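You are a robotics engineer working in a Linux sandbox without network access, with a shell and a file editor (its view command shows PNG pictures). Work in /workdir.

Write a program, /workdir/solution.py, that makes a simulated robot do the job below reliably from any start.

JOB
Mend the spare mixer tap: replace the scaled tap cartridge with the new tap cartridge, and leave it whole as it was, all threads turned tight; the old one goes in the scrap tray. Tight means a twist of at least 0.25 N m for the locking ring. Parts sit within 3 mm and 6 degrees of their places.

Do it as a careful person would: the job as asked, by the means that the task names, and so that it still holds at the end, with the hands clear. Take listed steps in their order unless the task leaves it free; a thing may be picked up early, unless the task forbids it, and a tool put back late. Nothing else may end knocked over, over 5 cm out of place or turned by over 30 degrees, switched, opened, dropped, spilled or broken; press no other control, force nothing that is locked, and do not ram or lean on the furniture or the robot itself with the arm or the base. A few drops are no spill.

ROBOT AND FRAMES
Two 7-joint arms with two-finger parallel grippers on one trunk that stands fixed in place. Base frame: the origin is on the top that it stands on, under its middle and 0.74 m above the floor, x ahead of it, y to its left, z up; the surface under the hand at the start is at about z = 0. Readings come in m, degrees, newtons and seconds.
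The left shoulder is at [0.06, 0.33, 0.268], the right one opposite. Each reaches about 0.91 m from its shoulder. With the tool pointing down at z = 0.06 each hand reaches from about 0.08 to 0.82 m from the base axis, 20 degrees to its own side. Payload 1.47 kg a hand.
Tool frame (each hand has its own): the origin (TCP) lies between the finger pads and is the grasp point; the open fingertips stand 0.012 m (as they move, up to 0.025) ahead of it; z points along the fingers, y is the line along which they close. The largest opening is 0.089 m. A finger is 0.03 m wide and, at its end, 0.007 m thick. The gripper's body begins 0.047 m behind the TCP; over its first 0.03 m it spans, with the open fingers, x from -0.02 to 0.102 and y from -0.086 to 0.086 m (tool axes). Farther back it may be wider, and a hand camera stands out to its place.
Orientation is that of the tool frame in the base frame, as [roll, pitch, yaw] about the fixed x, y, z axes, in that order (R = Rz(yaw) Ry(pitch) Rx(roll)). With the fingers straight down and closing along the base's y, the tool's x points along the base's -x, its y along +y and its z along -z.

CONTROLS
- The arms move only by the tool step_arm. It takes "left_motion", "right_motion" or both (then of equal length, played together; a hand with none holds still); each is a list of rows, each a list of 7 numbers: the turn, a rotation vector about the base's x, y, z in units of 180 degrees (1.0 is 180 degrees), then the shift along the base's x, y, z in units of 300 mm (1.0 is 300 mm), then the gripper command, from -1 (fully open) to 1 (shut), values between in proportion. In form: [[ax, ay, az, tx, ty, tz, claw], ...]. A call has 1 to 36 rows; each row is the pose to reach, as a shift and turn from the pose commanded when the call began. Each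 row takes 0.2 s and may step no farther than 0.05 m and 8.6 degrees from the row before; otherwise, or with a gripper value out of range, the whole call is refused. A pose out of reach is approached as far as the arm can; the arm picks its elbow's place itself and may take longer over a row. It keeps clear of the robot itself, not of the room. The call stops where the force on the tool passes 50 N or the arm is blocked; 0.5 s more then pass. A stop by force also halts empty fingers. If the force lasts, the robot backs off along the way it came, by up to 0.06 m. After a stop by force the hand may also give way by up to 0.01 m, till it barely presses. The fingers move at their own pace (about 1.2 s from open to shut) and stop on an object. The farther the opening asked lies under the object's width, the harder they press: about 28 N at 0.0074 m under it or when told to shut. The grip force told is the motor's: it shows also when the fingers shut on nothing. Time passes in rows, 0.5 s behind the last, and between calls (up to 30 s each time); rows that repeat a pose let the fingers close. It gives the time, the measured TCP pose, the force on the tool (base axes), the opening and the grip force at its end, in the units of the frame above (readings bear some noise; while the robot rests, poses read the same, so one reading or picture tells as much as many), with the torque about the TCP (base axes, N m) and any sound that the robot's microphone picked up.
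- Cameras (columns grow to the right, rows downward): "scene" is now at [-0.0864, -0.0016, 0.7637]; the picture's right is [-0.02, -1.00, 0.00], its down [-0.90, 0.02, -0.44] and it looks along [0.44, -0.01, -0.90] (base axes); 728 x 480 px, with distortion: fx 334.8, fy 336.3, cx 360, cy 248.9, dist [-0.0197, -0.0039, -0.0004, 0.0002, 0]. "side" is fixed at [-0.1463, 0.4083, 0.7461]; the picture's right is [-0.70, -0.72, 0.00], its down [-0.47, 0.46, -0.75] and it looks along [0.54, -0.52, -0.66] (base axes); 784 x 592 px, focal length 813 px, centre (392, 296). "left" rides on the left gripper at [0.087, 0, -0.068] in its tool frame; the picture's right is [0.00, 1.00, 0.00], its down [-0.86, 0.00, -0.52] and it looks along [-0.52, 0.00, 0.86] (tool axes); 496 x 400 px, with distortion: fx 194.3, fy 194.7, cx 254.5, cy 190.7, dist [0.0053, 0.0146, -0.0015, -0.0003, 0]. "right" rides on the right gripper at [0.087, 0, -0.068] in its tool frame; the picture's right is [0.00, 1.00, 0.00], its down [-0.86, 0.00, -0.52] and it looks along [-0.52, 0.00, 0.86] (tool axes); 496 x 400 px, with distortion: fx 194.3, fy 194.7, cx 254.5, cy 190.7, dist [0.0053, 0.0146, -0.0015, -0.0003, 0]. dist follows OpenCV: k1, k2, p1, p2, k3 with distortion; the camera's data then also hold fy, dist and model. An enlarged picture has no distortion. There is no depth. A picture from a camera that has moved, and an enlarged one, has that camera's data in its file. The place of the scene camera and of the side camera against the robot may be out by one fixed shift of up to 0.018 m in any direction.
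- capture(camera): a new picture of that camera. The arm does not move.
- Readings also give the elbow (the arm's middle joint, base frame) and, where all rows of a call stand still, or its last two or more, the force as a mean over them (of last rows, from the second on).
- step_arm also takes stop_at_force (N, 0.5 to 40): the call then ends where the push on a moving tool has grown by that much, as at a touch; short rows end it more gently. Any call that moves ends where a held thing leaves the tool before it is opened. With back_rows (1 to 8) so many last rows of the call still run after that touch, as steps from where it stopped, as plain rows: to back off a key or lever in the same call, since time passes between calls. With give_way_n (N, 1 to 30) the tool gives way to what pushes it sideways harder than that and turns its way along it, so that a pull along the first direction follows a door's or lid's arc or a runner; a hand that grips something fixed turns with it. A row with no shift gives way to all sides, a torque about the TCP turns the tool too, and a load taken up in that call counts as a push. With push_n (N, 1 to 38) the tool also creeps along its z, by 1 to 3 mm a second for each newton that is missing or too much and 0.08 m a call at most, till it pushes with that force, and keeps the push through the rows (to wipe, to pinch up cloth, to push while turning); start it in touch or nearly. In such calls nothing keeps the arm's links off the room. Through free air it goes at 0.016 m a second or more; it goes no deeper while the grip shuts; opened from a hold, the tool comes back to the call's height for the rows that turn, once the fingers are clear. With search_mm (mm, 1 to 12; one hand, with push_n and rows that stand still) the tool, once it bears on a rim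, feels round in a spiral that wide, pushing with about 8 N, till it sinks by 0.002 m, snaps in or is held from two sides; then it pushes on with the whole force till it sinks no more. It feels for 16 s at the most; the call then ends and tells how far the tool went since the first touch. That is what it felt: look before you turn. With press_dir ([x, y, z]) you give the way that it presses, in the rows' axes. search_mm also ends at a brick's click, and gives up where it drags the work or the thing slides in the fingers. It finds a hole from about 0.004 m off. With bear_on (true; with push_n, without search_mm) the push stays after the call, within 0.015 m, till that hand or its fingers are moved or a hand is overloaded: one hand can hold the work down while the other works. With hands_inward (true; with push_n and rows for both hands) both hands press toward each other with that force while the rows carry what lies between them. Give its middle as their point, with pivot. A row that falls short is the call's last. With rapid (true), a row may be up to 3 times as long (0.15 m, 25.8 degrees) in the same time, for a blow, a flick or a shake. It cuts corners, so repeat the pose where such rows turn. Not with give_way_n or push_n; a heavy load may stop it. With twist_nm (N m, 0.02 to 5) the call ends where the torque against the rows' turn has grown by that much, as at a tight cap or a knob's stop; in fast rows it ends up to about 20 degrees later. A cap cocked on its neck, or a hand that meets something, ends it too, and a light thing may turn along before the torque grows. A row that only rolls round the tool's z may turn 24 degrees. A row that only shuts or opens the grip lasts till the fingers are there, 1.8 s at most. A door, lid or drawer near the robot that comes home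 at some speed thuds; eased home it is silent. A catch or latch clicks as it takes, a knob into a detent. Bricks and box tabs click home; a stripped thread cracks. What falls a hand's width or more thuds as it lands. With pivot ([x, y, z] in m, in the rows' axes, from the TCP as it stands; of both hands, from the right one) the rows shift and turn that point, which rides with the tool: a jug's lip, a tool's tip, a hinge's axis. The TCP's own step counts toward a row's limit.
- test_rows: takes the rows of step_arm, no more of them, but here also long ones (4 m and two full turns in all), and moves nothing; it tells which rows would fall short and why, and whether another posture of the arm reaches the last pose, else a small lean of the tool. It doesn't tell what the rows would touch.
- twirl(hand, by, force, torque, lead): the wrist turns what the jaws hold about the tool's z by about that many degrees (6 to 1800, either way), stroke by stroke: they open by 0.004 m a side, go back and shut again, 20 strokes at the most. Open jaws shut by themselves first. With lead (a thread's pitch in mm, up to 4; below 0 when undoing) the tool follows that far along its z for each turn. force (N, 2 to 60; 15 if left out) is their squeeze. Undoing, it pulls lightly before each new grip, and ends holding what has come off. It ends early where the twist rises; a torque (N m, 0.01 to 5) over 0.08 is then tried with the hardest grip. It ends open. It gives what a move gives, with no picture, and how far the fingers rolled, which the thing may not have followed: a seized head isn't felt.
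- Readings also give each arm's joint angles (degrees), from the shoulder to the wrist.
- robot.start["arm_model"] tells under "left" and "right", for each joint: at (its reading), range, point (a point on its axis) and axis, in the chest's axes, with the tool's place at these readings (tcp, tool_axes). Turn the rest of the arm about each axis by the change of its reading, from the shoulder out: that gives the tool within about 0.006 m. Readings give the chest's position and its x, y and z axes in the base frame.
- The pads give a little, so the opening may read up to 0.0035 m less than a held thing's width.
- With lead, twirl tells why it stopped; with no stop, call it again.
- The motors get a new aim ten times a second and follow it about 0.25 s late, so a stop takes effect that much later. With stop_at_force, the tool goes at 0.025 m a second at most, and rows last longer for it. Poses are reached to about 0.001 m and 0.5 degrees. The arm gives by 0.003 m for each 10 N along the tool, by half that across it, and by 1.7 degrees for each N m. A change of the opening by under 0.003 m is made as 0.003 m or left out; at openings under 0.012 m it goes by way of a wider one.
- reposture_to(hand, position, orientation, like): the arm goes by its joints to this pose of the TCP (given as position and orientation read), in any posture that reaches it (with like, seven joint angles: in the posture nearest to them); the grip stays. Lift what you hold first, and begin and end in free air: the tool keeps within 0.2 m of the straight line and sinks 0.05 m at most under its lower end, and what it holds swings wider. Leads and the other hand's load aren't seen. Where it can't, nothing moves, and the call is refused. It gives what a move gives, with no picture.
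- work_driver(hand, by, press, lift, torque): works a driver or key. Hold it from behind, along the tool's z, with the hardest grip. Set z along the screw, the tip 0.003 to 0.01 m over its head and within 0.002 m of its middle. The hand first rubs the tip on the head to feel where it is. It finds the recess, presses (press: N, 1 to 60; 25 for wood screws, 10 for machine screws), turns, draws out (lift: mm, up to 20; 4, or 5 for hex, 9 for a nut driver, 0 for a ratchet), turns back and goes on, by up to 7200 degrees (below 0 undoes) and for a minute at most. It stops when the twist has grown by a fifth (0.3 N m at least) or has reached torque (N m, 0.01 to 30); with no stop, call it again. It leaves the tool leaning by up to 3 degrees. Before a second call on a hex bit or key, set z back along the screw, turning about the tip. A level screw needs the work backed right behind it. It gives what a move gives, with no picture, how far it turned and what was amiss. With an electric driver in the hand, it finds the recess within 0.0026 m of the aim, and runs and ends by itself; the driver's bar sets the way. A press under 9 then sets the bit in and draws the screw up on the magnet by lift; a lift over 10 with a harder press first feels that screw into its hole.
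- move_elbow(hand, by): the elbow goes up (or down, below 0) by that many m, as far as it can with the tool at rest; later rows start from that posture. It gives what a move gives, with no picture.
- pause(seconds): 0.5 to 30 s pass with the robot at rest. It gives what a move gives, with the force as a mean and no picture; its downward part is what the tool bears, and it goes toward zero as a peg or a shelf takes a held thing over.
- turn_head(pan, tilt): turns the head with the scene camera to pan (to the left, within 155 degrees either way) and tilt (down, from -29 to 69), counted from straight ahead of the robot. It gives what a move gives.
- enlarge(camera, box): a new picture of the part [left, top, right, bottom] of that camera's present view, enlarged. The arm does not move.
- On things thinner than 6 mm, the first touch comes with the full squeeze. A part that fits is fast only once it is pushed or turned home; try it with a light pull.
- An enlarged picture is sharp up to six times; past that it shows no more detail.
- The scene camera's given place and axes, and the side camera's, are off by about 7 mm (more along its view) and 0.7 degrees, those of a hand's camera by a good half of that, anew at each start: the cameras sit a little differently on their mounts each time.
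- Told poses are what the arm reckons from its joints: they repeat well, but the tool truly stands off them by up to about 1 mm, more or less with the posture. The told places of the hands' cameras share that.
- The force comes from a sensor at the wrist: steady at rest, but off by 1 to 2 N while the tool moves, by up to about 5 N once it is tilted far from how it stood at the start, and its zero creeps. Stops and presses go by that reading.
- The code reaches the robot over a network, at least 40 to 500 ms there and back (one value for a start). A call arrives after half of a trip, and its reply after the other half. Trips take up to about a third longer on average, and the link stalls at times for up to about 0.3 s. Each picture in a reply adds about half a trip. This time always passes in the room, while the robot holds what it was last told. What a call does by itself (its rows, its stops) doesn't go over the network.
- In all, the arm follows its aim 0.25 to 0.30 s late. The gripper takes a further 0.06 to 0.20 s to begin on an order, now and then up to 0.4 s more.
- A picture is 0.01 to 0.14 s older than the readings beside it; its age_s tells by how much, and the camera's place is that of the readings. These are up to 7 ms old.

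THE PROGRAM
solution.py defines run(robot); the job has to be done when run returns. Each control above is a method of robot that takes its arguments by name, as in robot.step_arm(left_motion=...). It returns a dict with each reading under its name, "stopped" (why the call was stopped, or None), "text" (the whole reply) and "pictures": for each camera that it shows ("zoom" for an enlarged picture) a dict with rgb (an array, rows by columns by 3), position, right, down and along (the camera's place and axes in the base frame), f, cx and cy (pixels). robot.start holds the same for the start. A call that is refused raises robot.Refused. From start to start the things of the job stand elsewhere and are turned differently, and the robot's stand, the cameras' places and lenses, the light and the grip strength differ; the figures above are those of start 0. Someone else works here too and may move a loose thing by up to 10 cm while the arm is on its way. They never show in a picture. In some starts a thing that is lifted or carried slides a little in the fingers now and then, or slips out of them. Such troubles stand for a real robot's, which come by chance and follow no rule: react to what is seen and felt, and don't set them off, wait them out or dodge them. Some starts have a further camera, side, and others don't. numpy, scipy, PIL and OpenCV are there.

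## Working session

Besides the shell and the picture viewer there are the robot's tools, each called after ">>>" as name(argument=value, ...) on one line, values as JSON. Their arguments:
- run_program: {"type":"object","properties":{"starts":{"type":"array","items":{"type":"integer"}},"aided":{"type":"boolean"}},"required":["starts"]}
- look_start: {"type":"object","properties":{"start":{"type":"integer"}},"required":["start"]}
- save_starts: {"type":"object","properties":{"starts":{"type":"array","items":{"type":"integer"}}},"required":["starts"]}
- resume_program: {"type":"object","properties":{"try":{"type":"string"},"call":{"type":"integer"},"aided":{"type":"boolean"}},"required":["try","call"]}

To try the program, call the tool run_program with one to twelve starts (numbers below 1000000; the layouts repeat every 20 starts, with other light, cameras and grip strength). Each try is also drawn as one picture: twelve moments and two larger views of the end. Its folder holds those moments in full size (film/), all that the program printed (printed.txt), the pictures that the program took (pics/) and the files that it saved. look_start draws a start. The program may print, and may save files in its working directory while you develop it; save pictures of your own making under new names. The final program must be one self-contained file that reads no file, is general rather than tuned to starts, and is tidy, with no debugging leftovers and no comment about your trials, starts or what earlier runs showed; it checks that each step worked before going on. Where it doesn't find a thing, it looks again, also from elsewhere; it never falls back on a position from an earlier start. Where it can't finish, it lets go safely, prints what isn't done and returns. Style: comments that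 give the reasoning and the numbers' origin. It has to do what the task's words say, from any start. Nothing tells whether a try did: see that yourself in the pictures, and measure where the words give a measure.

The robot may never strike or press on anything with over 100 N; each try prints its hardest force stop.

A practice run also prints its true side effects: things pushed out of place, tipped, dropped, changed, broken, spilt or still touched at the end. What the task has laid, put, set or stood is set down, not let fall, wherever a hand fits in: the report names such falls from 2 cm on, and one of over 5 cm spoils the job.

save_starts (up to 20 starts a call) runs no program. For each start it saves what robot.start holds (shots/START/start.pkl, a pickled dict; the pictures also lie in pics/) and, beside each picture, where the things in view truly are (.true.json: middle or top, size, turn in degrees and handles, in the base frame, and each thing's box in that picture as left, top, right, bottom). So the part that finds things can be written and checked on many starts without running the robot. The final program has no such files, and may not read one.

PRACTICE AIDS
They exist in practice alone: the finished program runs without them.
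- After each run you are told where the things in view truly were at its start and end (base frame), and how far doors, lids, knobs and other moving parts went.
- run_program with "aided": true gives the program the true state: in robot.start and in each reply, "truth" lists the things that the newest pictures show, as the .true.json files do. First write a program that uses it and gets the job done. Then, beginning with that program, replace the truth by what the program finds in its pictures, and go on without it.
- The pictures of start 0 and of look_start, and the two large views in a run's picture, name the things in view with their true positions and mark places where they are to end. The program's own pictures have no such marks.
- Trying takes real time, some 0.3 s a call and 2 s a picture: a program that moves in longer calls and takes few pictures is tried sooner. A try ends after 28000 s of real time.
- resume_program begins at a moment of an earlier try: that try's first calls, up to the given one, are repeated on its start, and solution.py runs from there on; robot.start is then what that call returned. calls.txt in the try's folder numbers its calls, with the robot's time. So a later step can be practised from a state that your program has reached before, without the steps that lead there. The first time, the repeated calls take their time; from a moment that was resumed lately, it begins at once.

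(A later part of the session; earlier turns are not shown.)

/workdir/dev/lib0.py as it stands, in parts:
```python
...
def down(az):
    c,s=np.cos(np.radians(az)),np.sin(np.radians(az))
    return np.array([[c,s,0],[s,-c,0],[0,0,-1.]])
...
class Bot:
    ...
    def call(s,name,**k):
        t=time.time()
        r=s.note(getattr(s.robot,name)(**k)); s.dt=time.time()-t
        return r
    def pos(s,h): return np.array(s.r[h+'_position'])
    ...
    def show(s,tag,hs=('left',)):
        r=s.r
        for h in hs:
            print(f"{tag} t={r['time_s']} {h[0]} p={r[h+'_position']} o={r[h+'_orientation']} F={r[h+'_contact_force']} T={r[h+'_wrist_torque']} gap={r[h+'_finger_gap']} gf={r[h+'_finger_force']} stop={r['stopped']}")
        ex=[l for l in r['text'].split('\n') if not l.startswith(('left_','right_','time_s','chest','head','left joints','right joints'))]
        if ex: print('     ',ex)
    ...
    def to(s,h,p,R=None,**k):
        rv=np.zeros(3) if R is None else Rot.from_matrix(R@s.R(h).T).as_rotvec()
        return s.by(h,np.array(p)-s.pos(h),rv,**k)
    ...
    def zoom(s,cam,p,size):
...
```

>>> run_program(starts=[0], aided=true)

```text
start 0: the program ran to its end; ended at 50 s after 33 calls; force stops 0; side effects: none; picture: runs/004_start0/film.png
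truly, at the start (base frame, m): spare mixer tap middle [0.246, 0.057, 0.074], turned -90.0 degrees; new tap cartridge middle [0.339, 0.224, 0.042], turned -92.0 degrees; dome cover middle [0.246, 0.087, 0.148], turned -90.0 degrees; tap handle middle [0.246, 0.053, 0.182], turned -90.0 degrees; scrap tray top [0.278, -0.184, 0.004], turned -87.0 degrees; leaflet middle [0.548, 0.03, 0.133], turned -81.0 degrees; parts tray middle [0.286, 0.28, 0.006], turned -92.0 degrees; scrap tray middle [0.278, -0.184, 0.006], turned -87.0 degrees
truly, at the end (base frame, m): spare mixer tap middle [0.245, 0.068, 0.074], turned -90.0 degrees; new tap cartridge middle [0.34, 0.224, 0.042], turned -92.0 degrees; locking ring middle [0.245, 0.098, 0.146], turned -90.0 degrees; dome cover middle [0.336, 0.336, 0.018], turned -88.0 degrees; tap handle middle [0.226, 0.302, 0.02], turned -93.0 degrees; scaled tap cartridge middle [0.245, 0.098, 0.15], turned -90.0 degrees; scrap tray top [0.278, -0.184, 0.004], turned -87.0 degrees; parts tray middle [0.286, 0.28, 0.006], turned -92.0 degrees; leaflet middle [0.548, 0.03, 0.133], turned -81.0 degrees; scrap tray middle [0.278, -0.184, 0.006], turned -87.0 degrees
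    truth parts tray [0.286, 0.28, 0.006] [0.2, 0.2, 0.012] -92.0 0 [0.0, 0.012]
     truth scrap tray [0.278, -0.184, 0.006] [0.2, 0.2, 0.012] -87.0 0 [0.0, 0.012]
     truth locking ring [0.246, 0.087, 0.146] [0.048, 0.048, 0.018] -90.0 0 [0.137, 0.155]
     truth scaled tap cartridge [0.246, 0.087, 0.15] [0.035, 0.035, 0.076] -90.0 0 [0.112, 0.188]
dome down t=43.6 l p=[0.3364, 0.335, 0.0264] o=[179.7, 0.0, -90.0] F=[0.0, -0.3, 0.0] T=[0.04, 0.03, 0.0] gap=0.0548 gf=25.7 stop=stopped in row 9 (left hand): the force on the tool changed by as much as was asked; the commanded pose now lies on the row's line, as far along as the tool got
      ["stopped in row 9 (left hand): the force on the tool changed by as much as was asked; the commanded pose now lies on the row's line, as far along as the tool got"]
     truth dome cover [0.336, 0.336, 0.02] [0.055, 0.055, 0.028] -88.0 3 [0.004, 0.035]
     truth spare mixer tap [0.245, 0.068, 0.074] [0.18, 0.12, 0.148] -90.0 0 [0.0, 0.148]
     truth new tap cartridge [0.34, 0.224, 0.042] [0.035, 0.035, 0.076] -92.0 0 [0.004, 0.08]
     truth dome cover [0.336, 0.336, 0.018] [0.055, 0.055, 0.028] -88.0 0 [0.004, 0.032]
     truth tap handle [0.226, 0.302, 0.02] [0.111, 0.044, 0.031] -93.0 0 [0.004, 0.035]
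     truth leaflet [0.548, 0.03, 0.133] [0.42, 0.193, 0.265] -81.0 0 [0.0, 0.265]
     truth parts tray [0.286, 0.28, 0.006] [0.2, 0.2, 0.012] -92.0 0 [0.0, 0.012]
     truth scrap tray [0.278, -0.184, 0.006] [0.2, 0.2, 0.012] -87.0 0 [0.0, 0.012]
     truth locking ring [0.245, 0.098, 0.146] [0.048, 0.048, 0.018] -90.0 0 [0.137, 0.155]
     truth scaled tap cartridge [0.245, 0.098, 0.15] [0.035, 0.035, 0.076] -90.0 0 [0.112, 0.188]
     truth spare mixer tap [0.245, 0.068, 0.074] [0.18, 0.12, 0.148] -90.0 0 [0.0, 0.148]
     truth new tap cartridge [0.34, 0.224, 0.042] [0.035, 0.035, 0.076] -92.0 0 [0.004, 0.08]
     truth dome cover [0.336, 0.336, 0.018] [0.055, 0.055, 0.028] -88.0 0 [0.004, 0.032]
     truth tap handle [0.226, 0.302, 0.02] [0.111, 0.044, 0.031] -93.0 0 [0.004, 0.035]
     truth leaflet [0.548, 0.03, 0.133] [0.42, 0.193, 0.265] -81.0 0 [0.0, 0.265]
     truth parts tray [0.286, 0.28, 0.006] [0.2, 0.2, 0.012] -92.0 0 [0.0, 0.012]
     truth scrap tray [0.278, -0.184, 0.006] [0.2, 0.2, 0.012] -87.0 0 [0.0, 0.012]
     truth locking ring [0.245, 0.098, 0.146] [0.048, 0.048, 0.018] -90.0 0 [0.137, 0.155]
     truth scaled tap cartridge [0.245, 0.098, 0.15] [0.035, 0.035, 0.076] -90.0 0 [0.112, 0.188]
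```

```bash
cd /workdir; grep -v "leaflet\|tray" runs/004_start0/printed.txt | cut -c1-170 | head -36; cat > dev/mont.py <<'EOF'
import cv2,numpy as np,sys,glob
def mont(fs,out,cols=3,w=500,h=None):
    ims=[cv2.imread(f) if isinstance(f,str) else f for f in fs]
    h=h or int(max(i.shape[0]*w/i.shape[1] for i in ims))
    cells=[]
    for f,i in zip(fs,ims):
        k=min(w/i.shape[1],h/i.shape[0]); i=cv2.resize(i,None,fx=k,fy=k,interpolation=cv2.INTER_AREA if k<1 else cv2.INTER_CUBIC)
        o=np.zeros((h,w,3),np.uint8); o[:i.shape[0],:i.shape[1]]=i[:h,:w]
        if isinstance(f,str): cv2.putText(o,'/'.join(f.split('/')[-3::2])[:-4],(3,14),0,0.45,(0,255,255),1)
        cells.append(o)
    while len(cells)%cols: cells.append(np.zeros_like(cells[0]))
    cv2.imwrite(out,np.vstack([np.hstack(cells[i:i+cols]) for i in range(0,len(cells),cols)]))
if __name__=='__main__':
    mont(sys.argv[3:],'/workdir/pics/a.png',int(sys.argv[1]),int(sys.argv[2]))
EOF
python3 dev/mont.py 3 500 runs/004_start0/pics/*zoom.png
```

```text
handle up t=12.7 l p=[0.2465, 0.087, 0.2788] o=[-179.6, -0.1, -89.9] F=[0.3, 0.4, -1.5] T=[-0.04, 0.05, -0.01] gap=0.0432 gf=27.0 stop=None
handle down t=18.9 l p=[0.229, 0.3199, 0.0494] o=[-180.0, 0.0, -89.9] F=[-0.2, 0.2, -1.0] T=[-0.01, -0.03, 0.0] gap=0.0432 gf=27.0 stop=None
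      ['left hand out of reach, approached as far as the arm can: row 6 (row 6: joint 2, 4 at its end (1 is at the shoulder); short by 0.003 m and 0.0 degrees)']
     truth tap handle [0.229, 0.286, 0.044] [0.111, 0.044, 0.031] -90.0 1 [0.028, 0.06]
     truth tap handle [0.226, 0.302, 0.02] [0.111, 0.044, 0.031] -93.0 0 [0.004, 0.035]
dome grip t=27.9 l p=[0.2463, 0.0876, 0.1501] o=[179.7, -0.1, -90.0] F=[-0.3, 0.0, 0.0] T=[-0.02, -0.06, -0.07] gap=0.0548 gf=27.8 stop=None
pull t=29.2 l p=[0.2463, 0.0876, 0.1502] o=[179.7, -0.1, -90.1] F=[1.2, -1.6, -5.0] T=[-0.03, -0.05, -0.11] gap=0.0548 gf=27.8 stop=None
     truth spare mixer tap [0.246, 0.057, 0.074] [0.18, 0.12, 0.148] -90.0 0 [0.0, 0.148]
     truth dome cover [0.246, 0.087, 0.148] [0.055, 0.055, 0.028] -90.0 0 [0.134, 0.162]
pull t=30.4 l p=[0.2463, 0.0876, 0.1502] o=[179.7, -0.1, -90.1] F=[2.8, -4.1, -10.5] T=[-0.07, 0.06, -0.02] gap=0.0548 gf=27.8 stop=None
     truth spare mixer tap [0.246, 0.057, 0.074] [0.18, 0.12, 0.148] -90.0 0 [0.0, 0.148]
     truth dome cover [0.246, 0.087, 0.148] [0.055, 0.055, 0.028] -90.0 0 [0.134, 0.162]
pull t=31.7 l p=[0.2455, 0.0887, 0.1503] o=[179.7, 0.1, -89.8] F=[2.6, -3.7, -14.3] T=[-0.02, -0.09, 0.17] gap=0.0548 gf=28.0 stop=None
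     truth spare mixer tap [0.246, 0.058, 0.074] [0.18, 0.12, 0.148] -89.0 0 [0.0, 0.148]
     truth dome cover [0.245, 0.088, 0.148] [0.055, 0.055, 0.028] -89.0 0 [0.134, 0.162]
pull t=32.9 l p=[0.2451, 0.089, 0.1504] o=[179.7, 0.3, -89.7] F=[2.4, -2.1, -17.2] T=[-0.03, -0.05, 0.2] gap=0.0548 gf=27.8 stop=None
     truth spare mixer tap [0.245, 0.059, 0.074] [0.18, 0.12, 0.148] -89.0 0 [0.0, 0.148]
     truth dome cover [0.245, 0.089, 0.148] [0.055, 0.055, 0.028] -89.0 0 [0.134, 0.162]
pull t=34.2 l p=[0.2447, 0.088, 0.1532] o=[179.6, 0.2, -90.1] F=[-0.3, -1.2, -19.3] T=[0.04, 0.0, -0.03] gap=0.0548 gf=27.7 stop=None
     truth spare mixer tap [0.245, 0.059, 0.076] [0.18, 0.12, 0.148] -90.0 1 [0.0, 0.152]
     truth dome cover [0.245, 0.087, 0.151] [0.055, 0.055, 0.028] -90.0 1 [0.136, 0.165]
dome up t=36.0 l p=[0.2464, 0.0877, 0.2399] o=[179.7, -0.1, -90.0] F=[0.3, 0.0, -0.4] T=[0.0, 0.04, 0.0] gap=0.0548 gf=25.8 stop=None
      ['heard: pop']
     truth spare mixer tap [0.245, 0.068, 0.074] [0.18, 0.12, 0.148] -90.0 0 [0.0, 0.148]
     truth new tap cartridge [0.34, 0.224, 0.042] [0.035, 0.035, 0.076] -92.0 0 [0.004, 0.08]
     truth dome cover [0.246, 0.089, 0.233] [0.055, 0.055, 0.028] -88.0 3 [0.217, 0.249]
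     truth tap handle [0.226, 0.302, 0.02] [0.111, 0.044, 0.031] -93.0 0 [0.004, 0.035]
     truth locking ring [0.246, 0.087, 0.146] [0.048, 0.048, 0.018] -90.0 0 [0.137, 0.155]
     truth scaled tap cartridge [0.246, 0.087, 0.15] [0.035, 0.035, 0.076] -90.0 0 [0.112, 0.188]
dome down t=43.6 l p=[0.3364, 0.335, 0.0264] o=[179.7, 0.0, -90.0] F=[0.0, -0.3, 0.0] T=[0.04, 0.03, 0.0] gap=0.0548 gf=25.7 stop=stopped in row 9 (left hand): the force 
      ["stopped in row 9 (left hand): the force on the tool changed by as much as was asked; the commanded pose now lies on the row's line, as far along as the tool got"]
     truth dome cover [0.336, 0.336, 0.02] [0.055, 0.055, 0.028] -88.0 3 [0.004, 0.035]
     truth spare mixer tap [0.245, 0.068, 0.074] [0.18, 0.12, 0.148] -90.0 0 [0.0, 0.148]
     truth new tap cartridge [0.34, 0.224, 0.042] [0.035, 0.035, 0.076] -92.0 0 [0.004, 0.08]
     truth dome cover [0.336, 0.336, 0.018] [0.055, 0.055, 0.028] -88.0 0 [0.004, 0.032]
     truth tap handle [0.226, 0.302, 0.02] [0.111, 0.044, 0.031] -93.0 0 [0.004, 0.035]
```

View /workdir/pics/a.png

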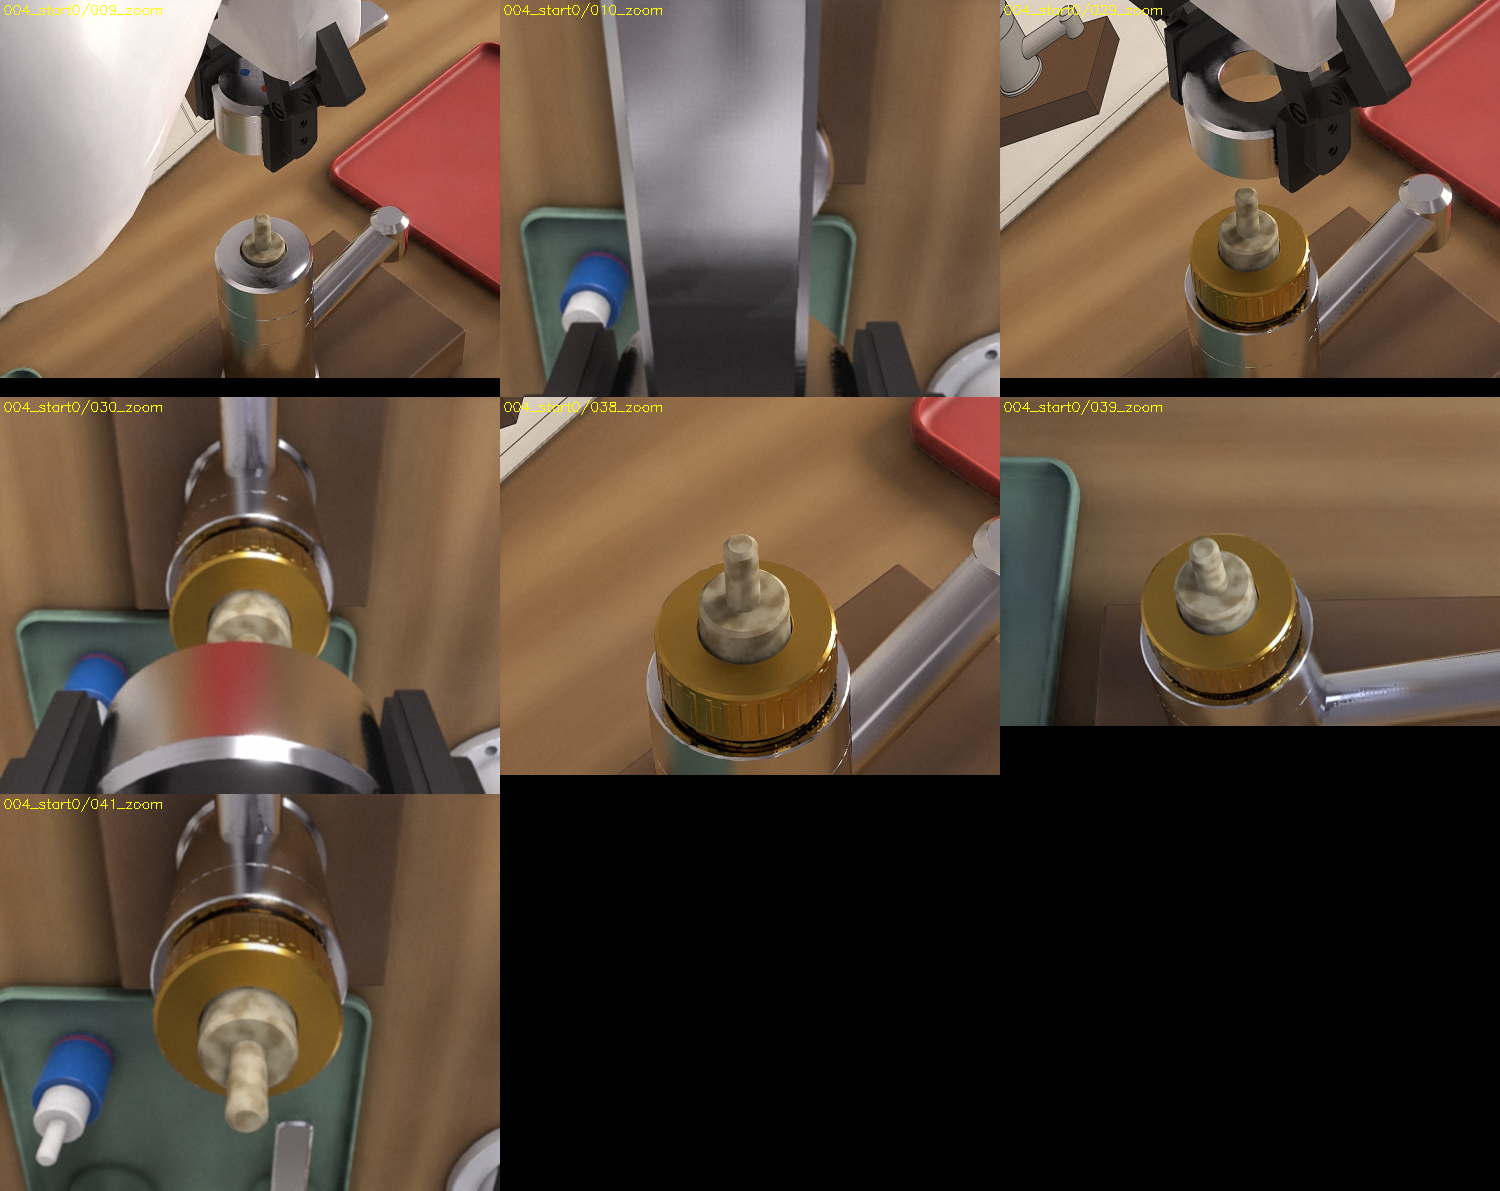

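```bash
cd /workdir; cat dev/lib0.py > solution.py; cat >> solution.py <<'EOF'
def run(robot):
    b=Bot(robot); b.cams=robot.start['pictures']
    ax=np.array(b.truth['dome cover']['centre']); az=b.truth['spare mixer tap']['yaw']
    print(b.truth)
    b.to('right',[0.3,-0.35,0.36])
    R=Rot.from_euler('y',-35,degrees=True).as_matrix()@down(180)
    b.to('left',[ax[0]-0.10,ax[1]-0.04,0.30],R); b.show('a')
    b.to('left',[ax[0]-0.10,ax[1]-0.04,0.17],R); b.show('a')
    b.call('capture',camera='left')
    b.zoom('left',[ax[0],ax[1]-0.04,0.11],0.22)
    b.zoom('left',[ax[0],ax[1]-0.02,0.17],0.14)
    b.to('left',[ax[0]-0.10,ax[1]-0.04,0.30],R)
    b.to('left',[ax[0]-0.0,ax[1]-0.04,0.30],down(180))
    b.zoom('left',[ax[0],ax[1]-0.04,0.11],0.22)
    c=b.truth['new tap cartridge']['centre']
    b.to('left',[c[0]-0.07,c[1],0.30],R)
    b.to('left',[c[0]-0.07,c[1],0.10],R); b.show('c')
    b.zoom('left',c,0.1)
    b.zoom('side',b.pos('left')+[0,0,0.08],0.35)
    b.zoom('scene',b.pos('right')+[0,0,0.08],0.35)
EOF
```

```text
(no output)
```

>>> run_program(starts=[6], aided=true)

```text
start 6: the program crashed; ended at 19 s after 14 calls; force stops 0; side effects: none; picture: runs/005_start6/film.png
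truly, at the start (base frame, m): spare mixer tap middle [0.406, 0.09, 0.074], turned -92.0 degrees; new tap cartridge middle [0.39, 0.26, 0.042], turned -92.0 degrees; dome cover middle [0.407, 0.12, 0.148], turned -92.0 degrees; tap handle middle [0.406, 0.086, 0.182], turned -92.0 degrees; scrap tray top [0.33, -0.172, 0.004], turned -111.0 degrees; scrap tray middle [0.33, -0.172, 0.006], turned -111.0 degrees; parts tray middle [0.337, 0.316, 0.006], turned -92.0 degrees; leaflet middle [0.597, 0.145, 0.133], turned -89.0 degrees
truly, at the end (base frame, m): spare mixer tap middle [0.406, 0.09, 0.074], turned -92.0 degrees; new tap cartridge middle [0.39, 0.26, 0.042], turned -92.0 degrees; dome cover middle [0.407, 0.12, 0.148], turned -92.0 degrees; tap handle middle [0.406, 0.086, 0.182], turned -92.0 degrees; scaled tap cartridge middle [0.407, 0.12, 0.15], turned -92.0 degrees; scrap tray top [0.33, -0.172, 0.004], turned -111.0 degrees; parts tray middle [0.337, 0.316, 0.006], turned -92.0 degrees; leaflet middle [0.597, 0.145, 0.133], turned -89.0 degrees; scrap tray middle [0.33, -0.172, 0.006], turned -111.0 degrees
0, 'tilt': 0, 'foot_top_z': [0.0, 0.148]}, 'new tap cartridge': {'name': 'new tap cartridge', 'centre': [0.39, 0.26, 0.042], 'size': [0.035, 0.035, 0.076], 'yaw': -92.0, 'tilt': 0, 'foot_top_z': [0.004, 0.08]}, 'dome cover': {'name': 'dome cover', 'centre': [0.407, 0.12, 0.148], 'size': [0.055, 0.055, 0.028], 'yaw': -92.0, 'tilt': 0, 'foot_top_z': [0.134, 0.162]}, 'tap handle': {'name': 'tap handle', 'centre': [0.406, 0.086, 0.182], 'size': [0.111, 0.044, 0.031], 'yaw': -92.0, 'tilt': 0, 'foot_top_z': [0.166, 0.197]}, 'scrap tray': {'name': 'scrap tray', 'centre': [0.33, -0.172, 0.006], 'size': [0.2, 0.2, 0.012], 'yaw': -111.0, 'tilt':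 0, 'foot_top_z': [0.0, 0.012]}, 'parts tray': {'name': 'parts tray', 'centre': [0.337, 0.316, 0.006], 'size': [0.2, 0.2, 0.012], 'yaw': -92.0, 'tilt': 0, 'foot_top_z': [0.0, 0.012]}, 'leaflet': {'name': 'leaflet', 'centre': [0.597, 0.145, 0.133], 'size': [0.42, 0.193, 0.265], 'yaw': -89.0, 'tilt': 0, 'foot_top_z': [0.0, 0.265]}}
a t=5.1 l p=[0.3066, 0.0797, 0.2997] o=[-179.9, 35.0, -179.9] F=[1.4, 1.5, 0.3] T=[-0.17, 0.19, -0.14] gap=0.0889 gf=0.0 stop=None
a t=6.8 l p=[0.3073, 0.0797, 0.1703] o=[180.0, 35.0, -179.9] F=[1.2, 0.4, 0.1] T=[-0.02, 0.17, -0.03] gap=0.0889 gf=0.1 stop=None
c t=18.1 l p=[0.3207, 0.2595, 0.1684] o=[179.8, 34.8, -180.0] F=[1.2, 0.7, -0.2] T=[-0.07, 0.13, -0.05] gap=0.0889 gf=0.0 stop=None
      ['left hand out of reach, approached as far as the arm can: row 5 (row 5: joint 2, 4 at its end (1 is at the shoulder); short by 0.035 m and 0.0 degrees)']
Traceback (most recent call last):
  File "solution.py", line 71, in run
    b.zoom('scene',b.pos('right')+[0,0,0.08],0.35)
    ~~~~~~^^^^^^^^^^^^^^^^^^^^^^^^^^^^^^^^^^^^^^^^
  File "solution.py", line 51, in zoom
    return s.call('enlarge',camera=cam,box=[int(u-h),int(v-h),int(u+h),int(v+h)])
           ~~~~~~^^^^^^^^^^^^^^^^^^^^^^^^^^^^^^^^^^^^^^^^^^^^^^^^^^^^^^^^^^^^^^^^
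  File "solution.py", line 19, in call
    r=s.note(getattr(s.robot,name)(**k)); s.dt=time.time()-t
             ~~~~~~~~~~~~~~~~~~~~~^^^^^
Refused: -5 is not a number from 0 to 480
```

```bash
cd /workdir; cat > dev/ov.py <<'EOF'
import cv2,json,numpy as np
def load(f):
    c=json.load(open(f[:-4]+'.json')); c={k:(np.array(v) if isinstance(v,list) else v) for k,v in c.items()}
    c['bgr']=cv2.imread(f); c['rgb']=c['bgr'][:,:,::-1].copy(); return c
def proj(c,P):
    d=np.atleast_2d(P)-c['position']; z=d@c['along']
    return np.stack([c['cx']+c['f']*(d@c['right'])/z,c['cy']+c.get('fy',c['f'])*(d@c['down'])/z],-1)
def line(im,c,P,col,k=1):
    q=np.int32(proj(c,np.array(P))*16*k); cv2.polylines(im,[q],False,col,1,cv2.LINE_AA,4)
EOF
ls runs/005_start6/pics; python3 - <<'EOF'
import sys; sys.path.insert(0,'dev')
from ov import *
import glob
fs=sorted(glob.glob('runs/005_start6/pics/*zoom.png'))
ax=np.array([0.407,0.12,0]); u=np.array([np.cos(np.radians(-92)),np.sin(np.radians(-92)),0]); Z=np.array([0,0,1.])
out=[]
for f in fs[:2]:
    c=load(f); k=2; im=cv2.resize(c['bgr'],None,fx=k,fy=k,interpolation=cv2.INTER_CUBIC)
    for r in np.arange(-0.06,0.131,0.02):
        line(im,c,[ax+u*r,ax+u*r+Z*0.2],(0,255,0),k); p=proj(c,ax+u*r+Z*0.14)[0]*k; cv2.putText(im,f'{r*1000:.0f}',(int(p[0]),int(p[1])),0,0.45,(0,255,255))
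    for z in np.arange(0.02,0.201,0.02):
        line(im,c,[ax-u*0.06+Z*z,ax+u*0.13+Z*z],(0,255,0),k); p=proj(c,ax+u*0.06+Z*z)[0]*k; cv2.putText(im,f'{z*1000:.0f}',(int(p[0]),int(p[1])),0,0.45,(255,255,0))
    out.append(im)
cv2.imwrite('pics/a.png',np.hstack(out))
EOF
```

```text
000_left.json
000_left.png
000_right.json
000_right.png
000_scene.json
000_scene.png
000_side.json
000_side.png
005_left.json
005_left.png
006_zoom.json
006_zoom.png
007_zoom.json
007_zoom.png
011_zoom.json
011_zoom.png
015_zoom.json
015_zoom.png
016_zoom.json
016_zoom.png
```

View /workdir/pics/a.png

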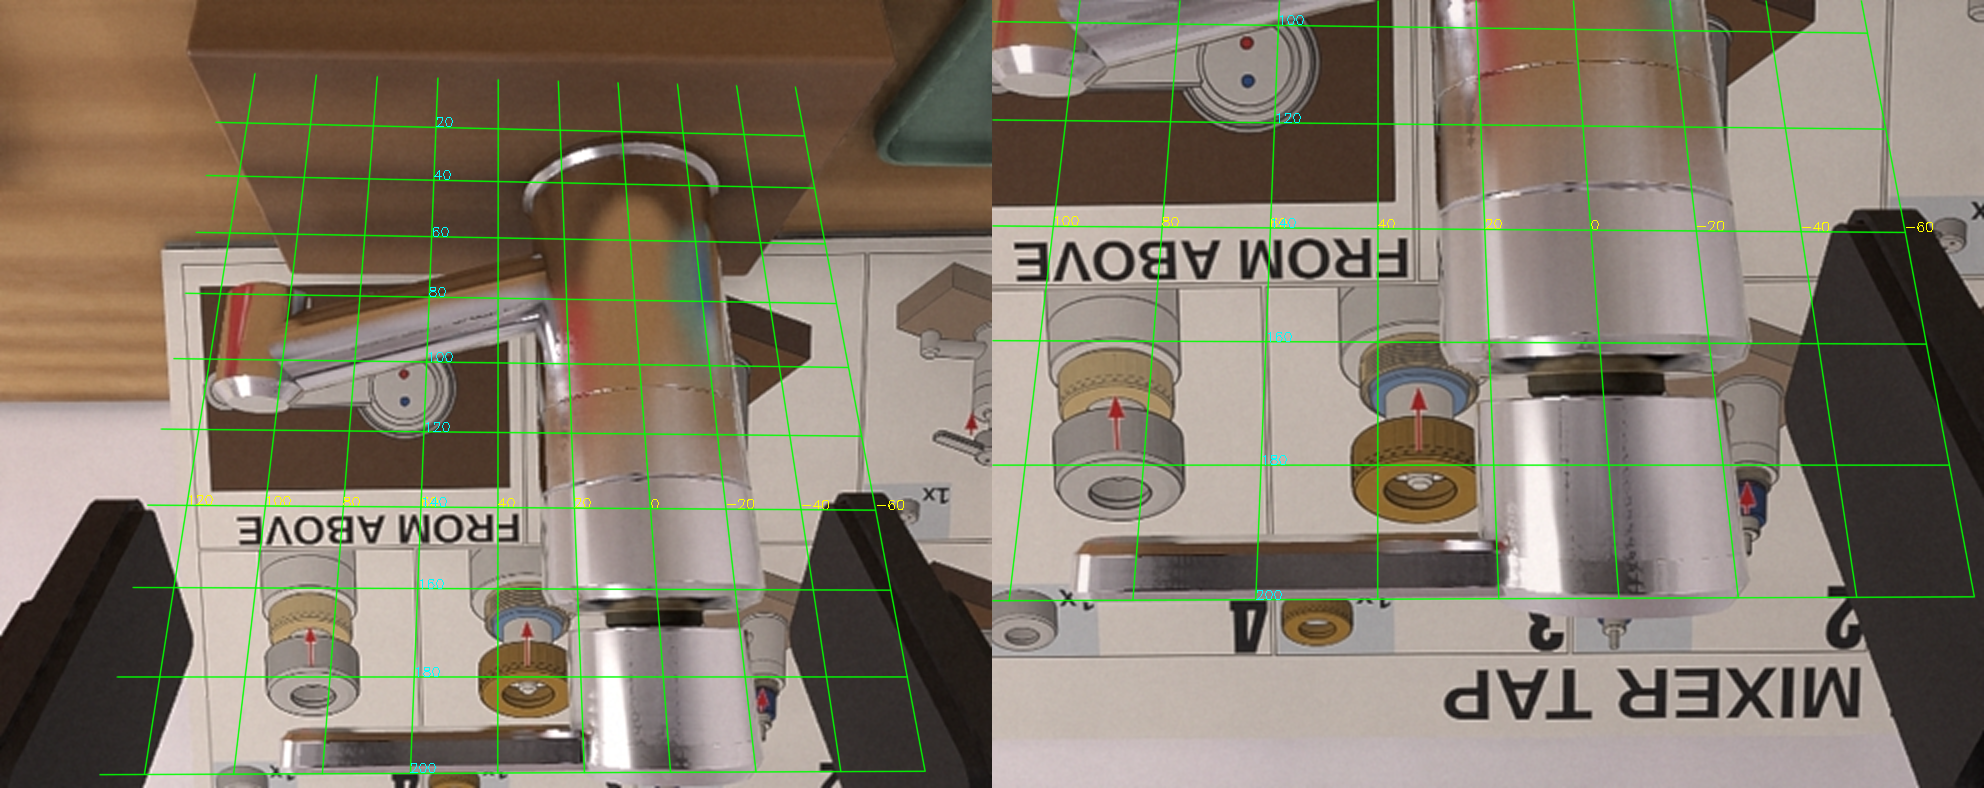

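```bash
cd /workdir; python3 dev/mont.py 3 500 runs/005_start6/pics/011_zoom.png runs/005_start6/pics/015_zoom.png runs/005_start6/pics/016_zoom.png
```

```text
(no output)
```

View /workdir/pics/a.png

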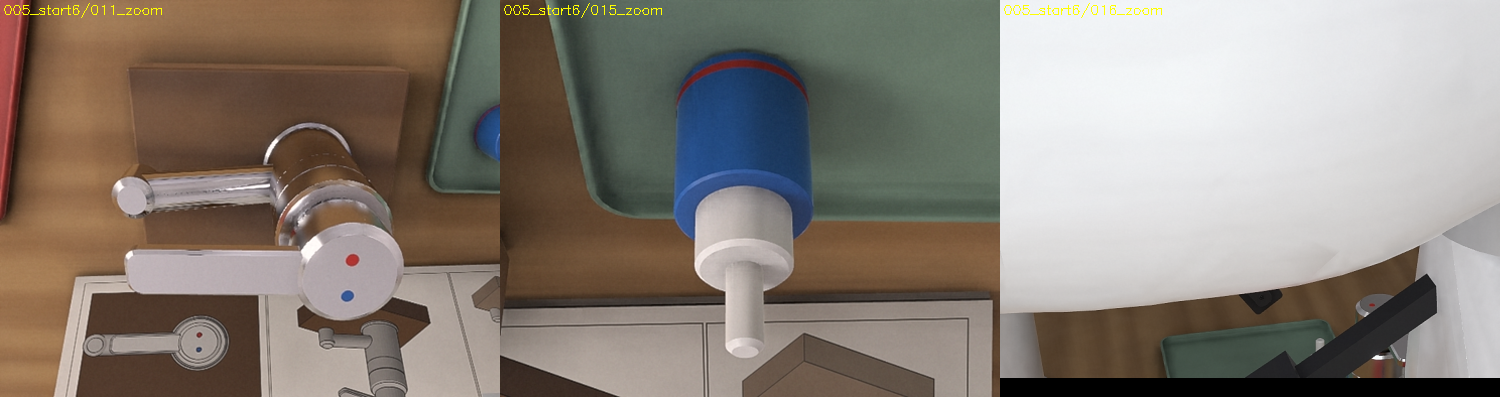

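```bash
cd /workdir; cat > dev/kin.py <<'EOF'
import numpy as np, pickle, json
from scipy.spatial.transform import Rotation as Rot
from scipy.optimize import least_squares
def down(az):
    c,s=np.cos(np.radians(az)),np.sin(np.radians(az))
    return np.array([[c,s,0],[s,-c,0],[0,0,-1.]])
def lean(az,t):
    return Rot.from_rotvec(np.radians(t)*np.array([-np.sin(np.radians(az)),np.cos(np.radians(az)),0])).as_matrix()@down(az)
def rot(a,t):
    K=np.array([[0,-a[2],a[1]],[a[2],0,-a[0]],[-a[1],a[0],0]]); return np.eye(3)+np.sin(t)*K+(1-np.cos(t))*K@K
class Arm:
    def __init__(s,st,h):
        m=st['arm_model'][h]; o=np.array(st['chest position'])
        s.at=np.array(m['at']); s.lim=np.array(m['range']); s.pt=np.array(m['point'])+o; s.ax=np.array(m['axis']); s.ax/=np.linalg.norm(s.ax,axis=1)[:,None]
        s.tcp=np.array(m['tcp'])+o; s.R=np.array(m['tool_axes']).T
    def fk(s,q):
        R=np.eye(3); t=np.zeros(3); pts=[]; axs=[]
        for p,a,d in zip(s.pt,s.ax,np.radians(q-s.at)):
            pts.append(R@p+t); axs.append(R@a)
            Q=rot(a,d); t=t+R@(p-Q@p); R=R@Q
        return R@s.tcp+t,R@s.R,np.array(pts),np.array(axs)
    def ik(s,p,R,q0,w=1e-4):
        def f(q):
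            a,B,_,_=s.fk(q); return np.r_[(a-p)*10,Rot.from_matrix(B@R.T).as_rotvec()*3,w*(q-q0)]
        r=least_squares(f,np.clip(q0,s.lim[:,0]+1,s.lim[:,1]-1),bounds=(s.lim[:,0],s.lim[:,1]),max_nfev=60)
        return r.x,np.linalg.norm(r.fun[:6])
def truth(i):
    T={}
    import glob
    for f in glob.glob(f'/workdir/shots/{i}/pics/*.true.json'):
        for t in json.load(open(f))['things']:
            if 'centre' in t: T[t['name']]=t
    return T
EOF
python3 - <<'EOF'
import sys; sys.path.insert(0,'dev')
from kin import *
np.set_printoptions(precision=3,suppress=True,linewidth=200)
st=pickle.load(open('shots/0/start.pkl','rb'))
A=Arm(st,'right'); L=Arm(st,'left')
print(L.fk(np.array([46.2, -34.1, 4.8, 135.6, 2.9, 78.6, -40.4]))[:3])
print(A.fk(np.zeros(7)))
print(L.fk(np.zeros(7)))
rng=np.random.default_rng(0)
for i in [0,7,11,14,3]:
    T=truth(i); ax=np.array(T['dome cover']['centre']); az=T['spare mixer tap']['yaw']
    u=np.array([np.cos(np.radians(az)),np.sin(np.radians(az)),0])
    R=lean(az,45); p=np.array([ax[0],ax[1],0.09])+u*0.068
    print(i,ax,az,R[:,2],R[:,0])
    sols=[]
    for k in range(40):
        q,e=A.ik(p,R,rng.uniform(A.lim[:,0],A.lim[:,1])*0.8)
        if e<0.01:
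            m=np.minimum(q-A.lim[:,0],A.lim[:,1]-q).min(); sols.append((m,q))
    sols.sort(key=lambda s:-s[0])
    for m,q in sols[:7]: print('   ',round(m),q.round(),A.fk(q)[2][3],A.fk(q)[2][4])
EOF
```

```text
(array([0.246, 0.087, 0.3  ]), array([[-0.   , -1.   , -0.004],
       [-1.   ,  0.   ,  0.001],
       [-0.001,  0.004, -1.   ]]), array([[ 0.06 ,  0.33 ,  0.268],
       [ 0.06 ,  0.33 ,  0.268],
       [-0.054,  0.449,  0.511],
       [-0.027,  0.414,  0.54 ],
       [ 0.198,  0.144,  0.547],
       [ 0.198,  0.144,  0.547],
       [ 0.247,  0.087,  0.45 ]]))
(array([-0.041, -0.33 ,  1.15 ]), array([[-1., -0.,  0.],
       [ 0., -1., -0.],
       [ 0., -0.,  1.]]), array([[ 0.06 , -0.33 ,  0.268],
       [ 0.06 , -0.33 ,  0.268],
       [ 0.06 , -0.33 ,  0.561],
       [ 0.113, -0.33 ,  0.561],
       [ 0.035, -0.33 ,  0.904],
       [ 0.035, -0.33 ,  0.904],
       [-0.041, -0.33 ,  1.001]]), array([[ 0.,  0.,  1.],
       [-0.,  1.,  0.],
       [ 0., -0.,  1.],
       [ 0.,  1.,  0.],
       [ 0., -0.,  1.],
       [ 0.,  1., -0.],
       [ 0., -0.,  1.]]))
(array([-0.041,  0.33 ,  1.15 ]), array([[-1.,  0.,  0.],
       [-0., -1.,  0.],
       [ 0.,  0.,  1.]]), array([[ 0.06 ,  0.33 ,  0.268],
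       [ 0.06 ,  0.33 ,  0.268],
       [ 0.06 ,  0.33 ,  0.561],
       [ 0.113,  0.33 ,  0.561],
       [ 0.035,  0.33 ,  0.904],
       [ 0.035,  0.33 ,  0.904],
       [-0.041,  0.33 ,  1.001]]), array([[ 0.,  0., -1.],
       [ 0.,  1.,  0.],
       [-0., -0., -1.],
       [-0.,  1., -0.],
       [-0.,  0., -1.],
       [-0.,  1., -0.],
       [-0., -0., -1.]]))
0 [0.246 0.087 0.148] -90.0 [-0.     0.707 -0.707] [ 0.    -0.707 -0.707]
    32 [ -43.   45.   75.  149. -136.    2. -115.] [ 0.253 -0.443  0.464] [ 0.315 -0.178  0.242]
    32 [ -44.   46.   75.  149. -136.    2. -116.] [ 0.254 -0.444  0.463] [ 0.314 -0.179  0.241]
    31 [ -45.   48.   75.  150. -132.    4. -122.] [ 0.256 -0.452  0.456] [ 0.311 -0.184  0.236]
    30 [-43.  25.  99. 151. 130.   4.  10.] [ 0.179 -0.371  0.538] [ 0.233 -0.102  0.318]
    27 [-51.  17. 109. 154. 120.  11.  25.] [ 0.142 -0.353  0.553] [ 0.214 -0.107  0.313]
    27 [ -41.   42.   76.  147. -148.   -0. -100.] [ 0.249 -0.427  0.477] [ 0.321 -0.165  0.256]
    27 [-39.  31.  92. 147. 148.  -0. -15.] [ 0.208 -0.384  0.52 ] [ 0.265 -0.103  0.317]
7 [ 0.301 -0.03   0.148] -96.0 [ 0.074  0.703 -0.707] [-0.074 -0.703 -0.707]
    29 [-70.  47.  97. 152. 146. -12. -33.] [ 0.182 -0.508  0.473] [ 0.321 -0.231  0.31 ]
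    28 [-70.  48.  99. 153. 139. -12. -25.] [ 0.181 -0.511  0.471] [ 0.312 -0.226  0.314]
    27 [ 111.  -38. -109.  154. -134.  -13. -133.] [ 0.175 -0.494  0.488] [ 0.328 -0.313  0.228]
    24 [-71.  51. 103. 157. 121. -14.  -3.] [ 0.18  -0.521  0.462] [ 0.284 -0.218  0.318]
    13 [ 58. -20. -26. 168.  90.  26.  44.] [ 0.051 -0.39   0.559] [ 0.227 -0.227  0.303]
    13 [ 54. -19. -23. 168.  91.  27.  44.] [ 0.046 -0.384  0.561] [ 0.227 -0.227  0.303]
    13 [ 53. -19. -22. 168.  91.  27.  44.] [ 0.046 -0.382  0.561] [ 0.227 -0.227  0.303]
11 [0.177 0.085 0.148] -107.0 [ 0.207  0.676 -0.707] [-0.207 -0.676 -0.707]
    18 [ 17. -34.  77. 163. 147.  21.  67.] [-0.101 -0.325  0.518] [ 0.045 -0.106  0.286]
    17 [ -49.   30.  108.  164. -145.   22.  -61.] [ 0.185 -0.399  0.529] [ 0.177 -0.141  0.291]
    17 [ 16. -37.  79. 164. 145.  23.  71.] [-0.114 -0.326  0.509] [ 0.042 -0.109  0.282]
    15 [ 25. -21.  61. 160. 160.  15.  40.] [-0.032 -0.322  0.551] [ 0.072 -0.093  0.306]
    15 [ -46.   43.   99.  166. -139.   30.  -78.] [ 0.231 -0.432  0.489] [ 0.18  -0.158  0.276]
    14 [ 15. -51.  86. 167. 138.  32.  89.] [-0.17  -0.337  0.456] [ 0.033 -0.124  0.265]
    13 [ 15. -57.  88. 168. 136.  36.  96.] [-0.191 -0.343  0.428] [ 0.032 -0.13   0.259]
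14 [0.312 0.012 0.148] -41.0 [-0.534  0.464 -0.707] [ 0.534 -0.464 -0.707]
    61 [ 90.  53. -78. 120.  77. 106.  20.] [ 0.113 -0.089  0.435] [ 0.44  -0.133  0.315]
    61 [-91. -50. 104. 120.  75. 103.  20.] [ 0.115 -0.097  0.445] [ 0.439 -0.134  0.315]
    60 [ 88.  48. -74. 121.  74. 101.  21.] [ 0.118 -0.104  0.453] [ 0.439 -0.135  0.315]
    60 [ 85.  40. -68. 121.  69.  94.  23.] [ 0.128 -0.13   0.478] [ 0.438 -0.137  0.314]
    59 [ 69.  26. -48. 122.  58.  81.  28.] [ 0.153 -0.193  0.515] [ 0.435 -0.143  0.312]
    59 [ 68.  25. -46. 122.  58.  80.  29.] [ 0.155 -0.197  0.517] [ 0.435 -0.144  0.312]
    58 [ 63.  23. -40. 123.  56.  77.  30.] [ 0.161 -0.21   0.521] [ 0.435 -0.146  0.311]
3 [0.318 0.181 0.148] -83.0 [-0.086  0.702 -0.707] [ 0.086 -0.702 -0.707]
    48 [ 18.  16.  37. 133.  89.  21.  51.] [ 0.167 -0.262  0.537] [ 0.285 -0.033  0.299]
    48 [ 42.  14.  11. 133.  93.  27.  51.] [ 0.141 -0.243  0.541] [ 0.285 -0.033  0.298]
    48 [ 63.  13. -11. 133.  95.  32.  51.] [ 0.122 -0.229  0.541] [ 0.284 -0.034  0.298]
    47 [ 97.  19. -46. 134.  99.  41.  53.] [ 0.083 -0.199  0.534] [ 0.283 -0.035  0.297]
    47 [106.  23. -57. 134. 101.  46.  54.] [ 0.064 -0.184  0.528] [ 0.283 -0.036  0.296]
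    47 [-69. -26. 118. 134. 102.  49.  54.] [ 0.051 -0.174  0.521] [ 0.282 -0.036  0.296]
    47 [-65. -30. 112. 134. 104.  54.  56.] [ 0.034 -0.16   0.511] [ 0.281 -0.037  0.295]
```

```bash
cd /workdir; cat > dev/lib0.py <<'EOF'
import time, numpy as np
from scipy.spatial.transform import Rotation as Rot
LOG=open('log.txt','w')
def log(*a): print(*a,file=LOG,flush=True)
def down(az):
    c,s=np.cos(np.radians(az)),np.sin(np.radians(az))
    return np.array([[c,s,0],[s,-c,0],[0,0,-1.]])
def lean(az,t):
    return Rot.from_rotvec(np.radians(t)*np.array([-np.sin(np.radians(az)),np.cos(np.radians(az)),0])).as_matrix()@down(az)
def wrap(a): return (a+180)%360-180
def claw_for(gap): return float(np.clip(1-2*gap/0.089,-1,1))
SH={'left':np.array([0.06,0.33]),'right':np.array([0.06,-0.33])}
class Bot:
    def __init__(s,robot):
        s.robot=robot; s.r=robot.start; s.truth={}; s.cams=robot.start.get('pictures')
        s.claw={h:(claw_for(s.r[h+'_finger_gap']) if s.r[h+'_finger_force']<5 else 1.0) for h in ('left','right')}
        s.note(s.r); s.n=0
    def note(s,r):
        if 'left_position' in r: s.r=r
        for t in r.get('truth') or []:
            if 'centre' in t: s.truth[t['name']]=t
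        return r
    def call(s,name,**k):
        r=s.note(getattr(s.robot,name)(**k)); s.n+=1
        ex=[l for l in r['text'].split('\n') if not l.startswith(('left_','right_','time_s','chest','head','left joints','right joints')) and 'of its own' not in l]
        if ex: log('   #',s.n,name,ex)
        return r
    def pos(s,h): return np.array(s.r[h+'_position'])
    def R(s,h): return Rot.from_euler('xyz',s.r[h+'_orientation'],degrees=True).as_matrix()
    def show(s,tag,hs=('left',),q=False):
        r=s.r
        for h in hs:
            log(f"{s.n} {tag} t={r['time_s']} {h[0]} p={r[h+'_position']} o={r[h+'_orientation']} F={r[h+'_contact_force']} T={r[h+'_wrist_torque']} gap={r[h+'_finger_gap']} gf={r[h+'_finger_force']}"+(f" q={np.round(r[h+'_joint angles']).astype(int).tolist()}" if q else ''))
    def rows(s,h,d,rv,claw,step=0.04,turn=8,hold=0):
        n=max(1,int(np.ceil(max(np.linalg.norm(d)/step,np.degrees(np.linalg.norm(rv))/turn))))
        rows=[[*map(float,np.array(rv)/np.pi*k/n),*map(float,np.array(d)/0.3*k/n),claw] for k in range(1,n+1)]
        return rows+[rows[-1]]*hold
    def by(s,h,d=(0,0,0),rv=(0,0,0),claw=None,step=0.04,turn=8,hold=0,**k):
        if claw is not None: s.claw[h]=claw
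        return s.call('step_arm',**{h+'_motion':s.rows(h,d,rv,s.claw[h],step,turn,hold)},**k)
    def to(s,h,p,R=None,**k):
        rv=np.zeros(3) if R is None else Rot.from_matrix(R@s.R(h).T).as_rotvec()
        return s.by(h,np.array(p)-s.pos(h),rv,**k)
    def go(s,h,p,az,**k):
        # tool-down move, turning the way joint 7 allows
        sg=1 if h=='left' else -1
        arm=lambda p:np.degrees(np.arctan2(p[1]-SH[h][1],p[0]-SH[h][0]))
        x=s.R(h)[:,0]; a0=np.degrees(np.arctan2(x[1],x[0])); guess=arm(s.pos(h))+sg*s.r[h+'_joint angles'][6]
        a0=guess+wrap(a0-guess); a1=arm(p)+wrap(az-arm(p)); p0=s.pos(h)
        n=int(abs(a1-a0)//150)+1
        for i in range(1,n+1): r=s.to(h,p0+(np.array(p)-p0)*i/n,down(a0+(a1-a0)*i/n),**k)
        return r
    def T(s,*names):
        for n in names or s.truth:
            t=s.truth.get(n)
            if t: log('     truth',n,t['centre'],t['yaw'],t['tilt'],t['foot_top_z'])
    def zoom(s,cam,p,size):
        c=s.cams[cam]
        if cam in('left','right'):
            R=s.R(cam); o=s.pos(cam)+R@np.array([0.087,0,-0.068]); ri=R@np.array([0,1,0]); dn=R@np.array([-0.855,0,-0.5185]); al=R@np.array([-0.5185,0,0.855])
        else: o,ri,dn,al=c['position'],c['right'],c['down'],c['along']
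        H,W=c['rgb'].shape[:2]
        d=np.array(p)-o; u=c['cx']+c['f']*d@ri/(d@al); v=c['cy']+c['f']*d@dn/(d@al); h=c['f']*size/2/(d@al)
        return s.call('enlarge',camera=cam,box=[int(max(0,u-h)),int(max(0,v-h)),int(min(W,u+h)),int(min(H,v+h))])
EOF
cat dev/lib0.py > solution.py; cat >> solution.py <<'EOF'
def run(robot):
    b=Bot(robot)
    ax=np.array(b.truth['dome cover']['centre']); az=b.truth['spare mixer tap']['yaw']
    u=np.array([np.cos(np.radians(az)),np.sin(np.radians(az)),0])
    A=lambda z,r=0:np.array([ax[0],ax[1],z])+u*r
    b.go('left',[0.33,0.33,0.36],-60); b.show('park',q=True)
    R=lean(az,42); RR=('right',)
    b.go('right',A(0.36,0.10),az); b.show('turned',RR,True)
    b.to('right',A(0.30,0.10),R); b.show('tilted',RR,True)
    b.to('right',A(0.125,0.10),R,step=0.025); b.show('low',RR,True)
    b.to('right',A(0.090,0.068),R,step=0.01,claw=claw_for(0.06)); b.show('at',RR,True)
    b.by('right',claw=1); b.show('grip',RR,True); b.T('spare mixer tap')
    b.by('right',[0,0,-0.007],step=0.002,hold=2); b.show('press',RR,True); b.T('spare mixer tap')
    b.go('left',A(0.28),az); b.show('above',q=True)
    b.to('left',A(0.186),down(az),step=0.02); b.by('left',claw=1); b.show('grip',('left','right'))
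    for i in range(12):
        r=b.by('left',[0,0,0.0015],hold=2); b.show('pull',('left','right')); b.T('spare mixer tap')
        if i>1 and abs(r['left_contact_force'][2])<3: break
    b.zoom('scene',A(0.15,0.05),0.35)
EOF
```

```text
(no output)
```

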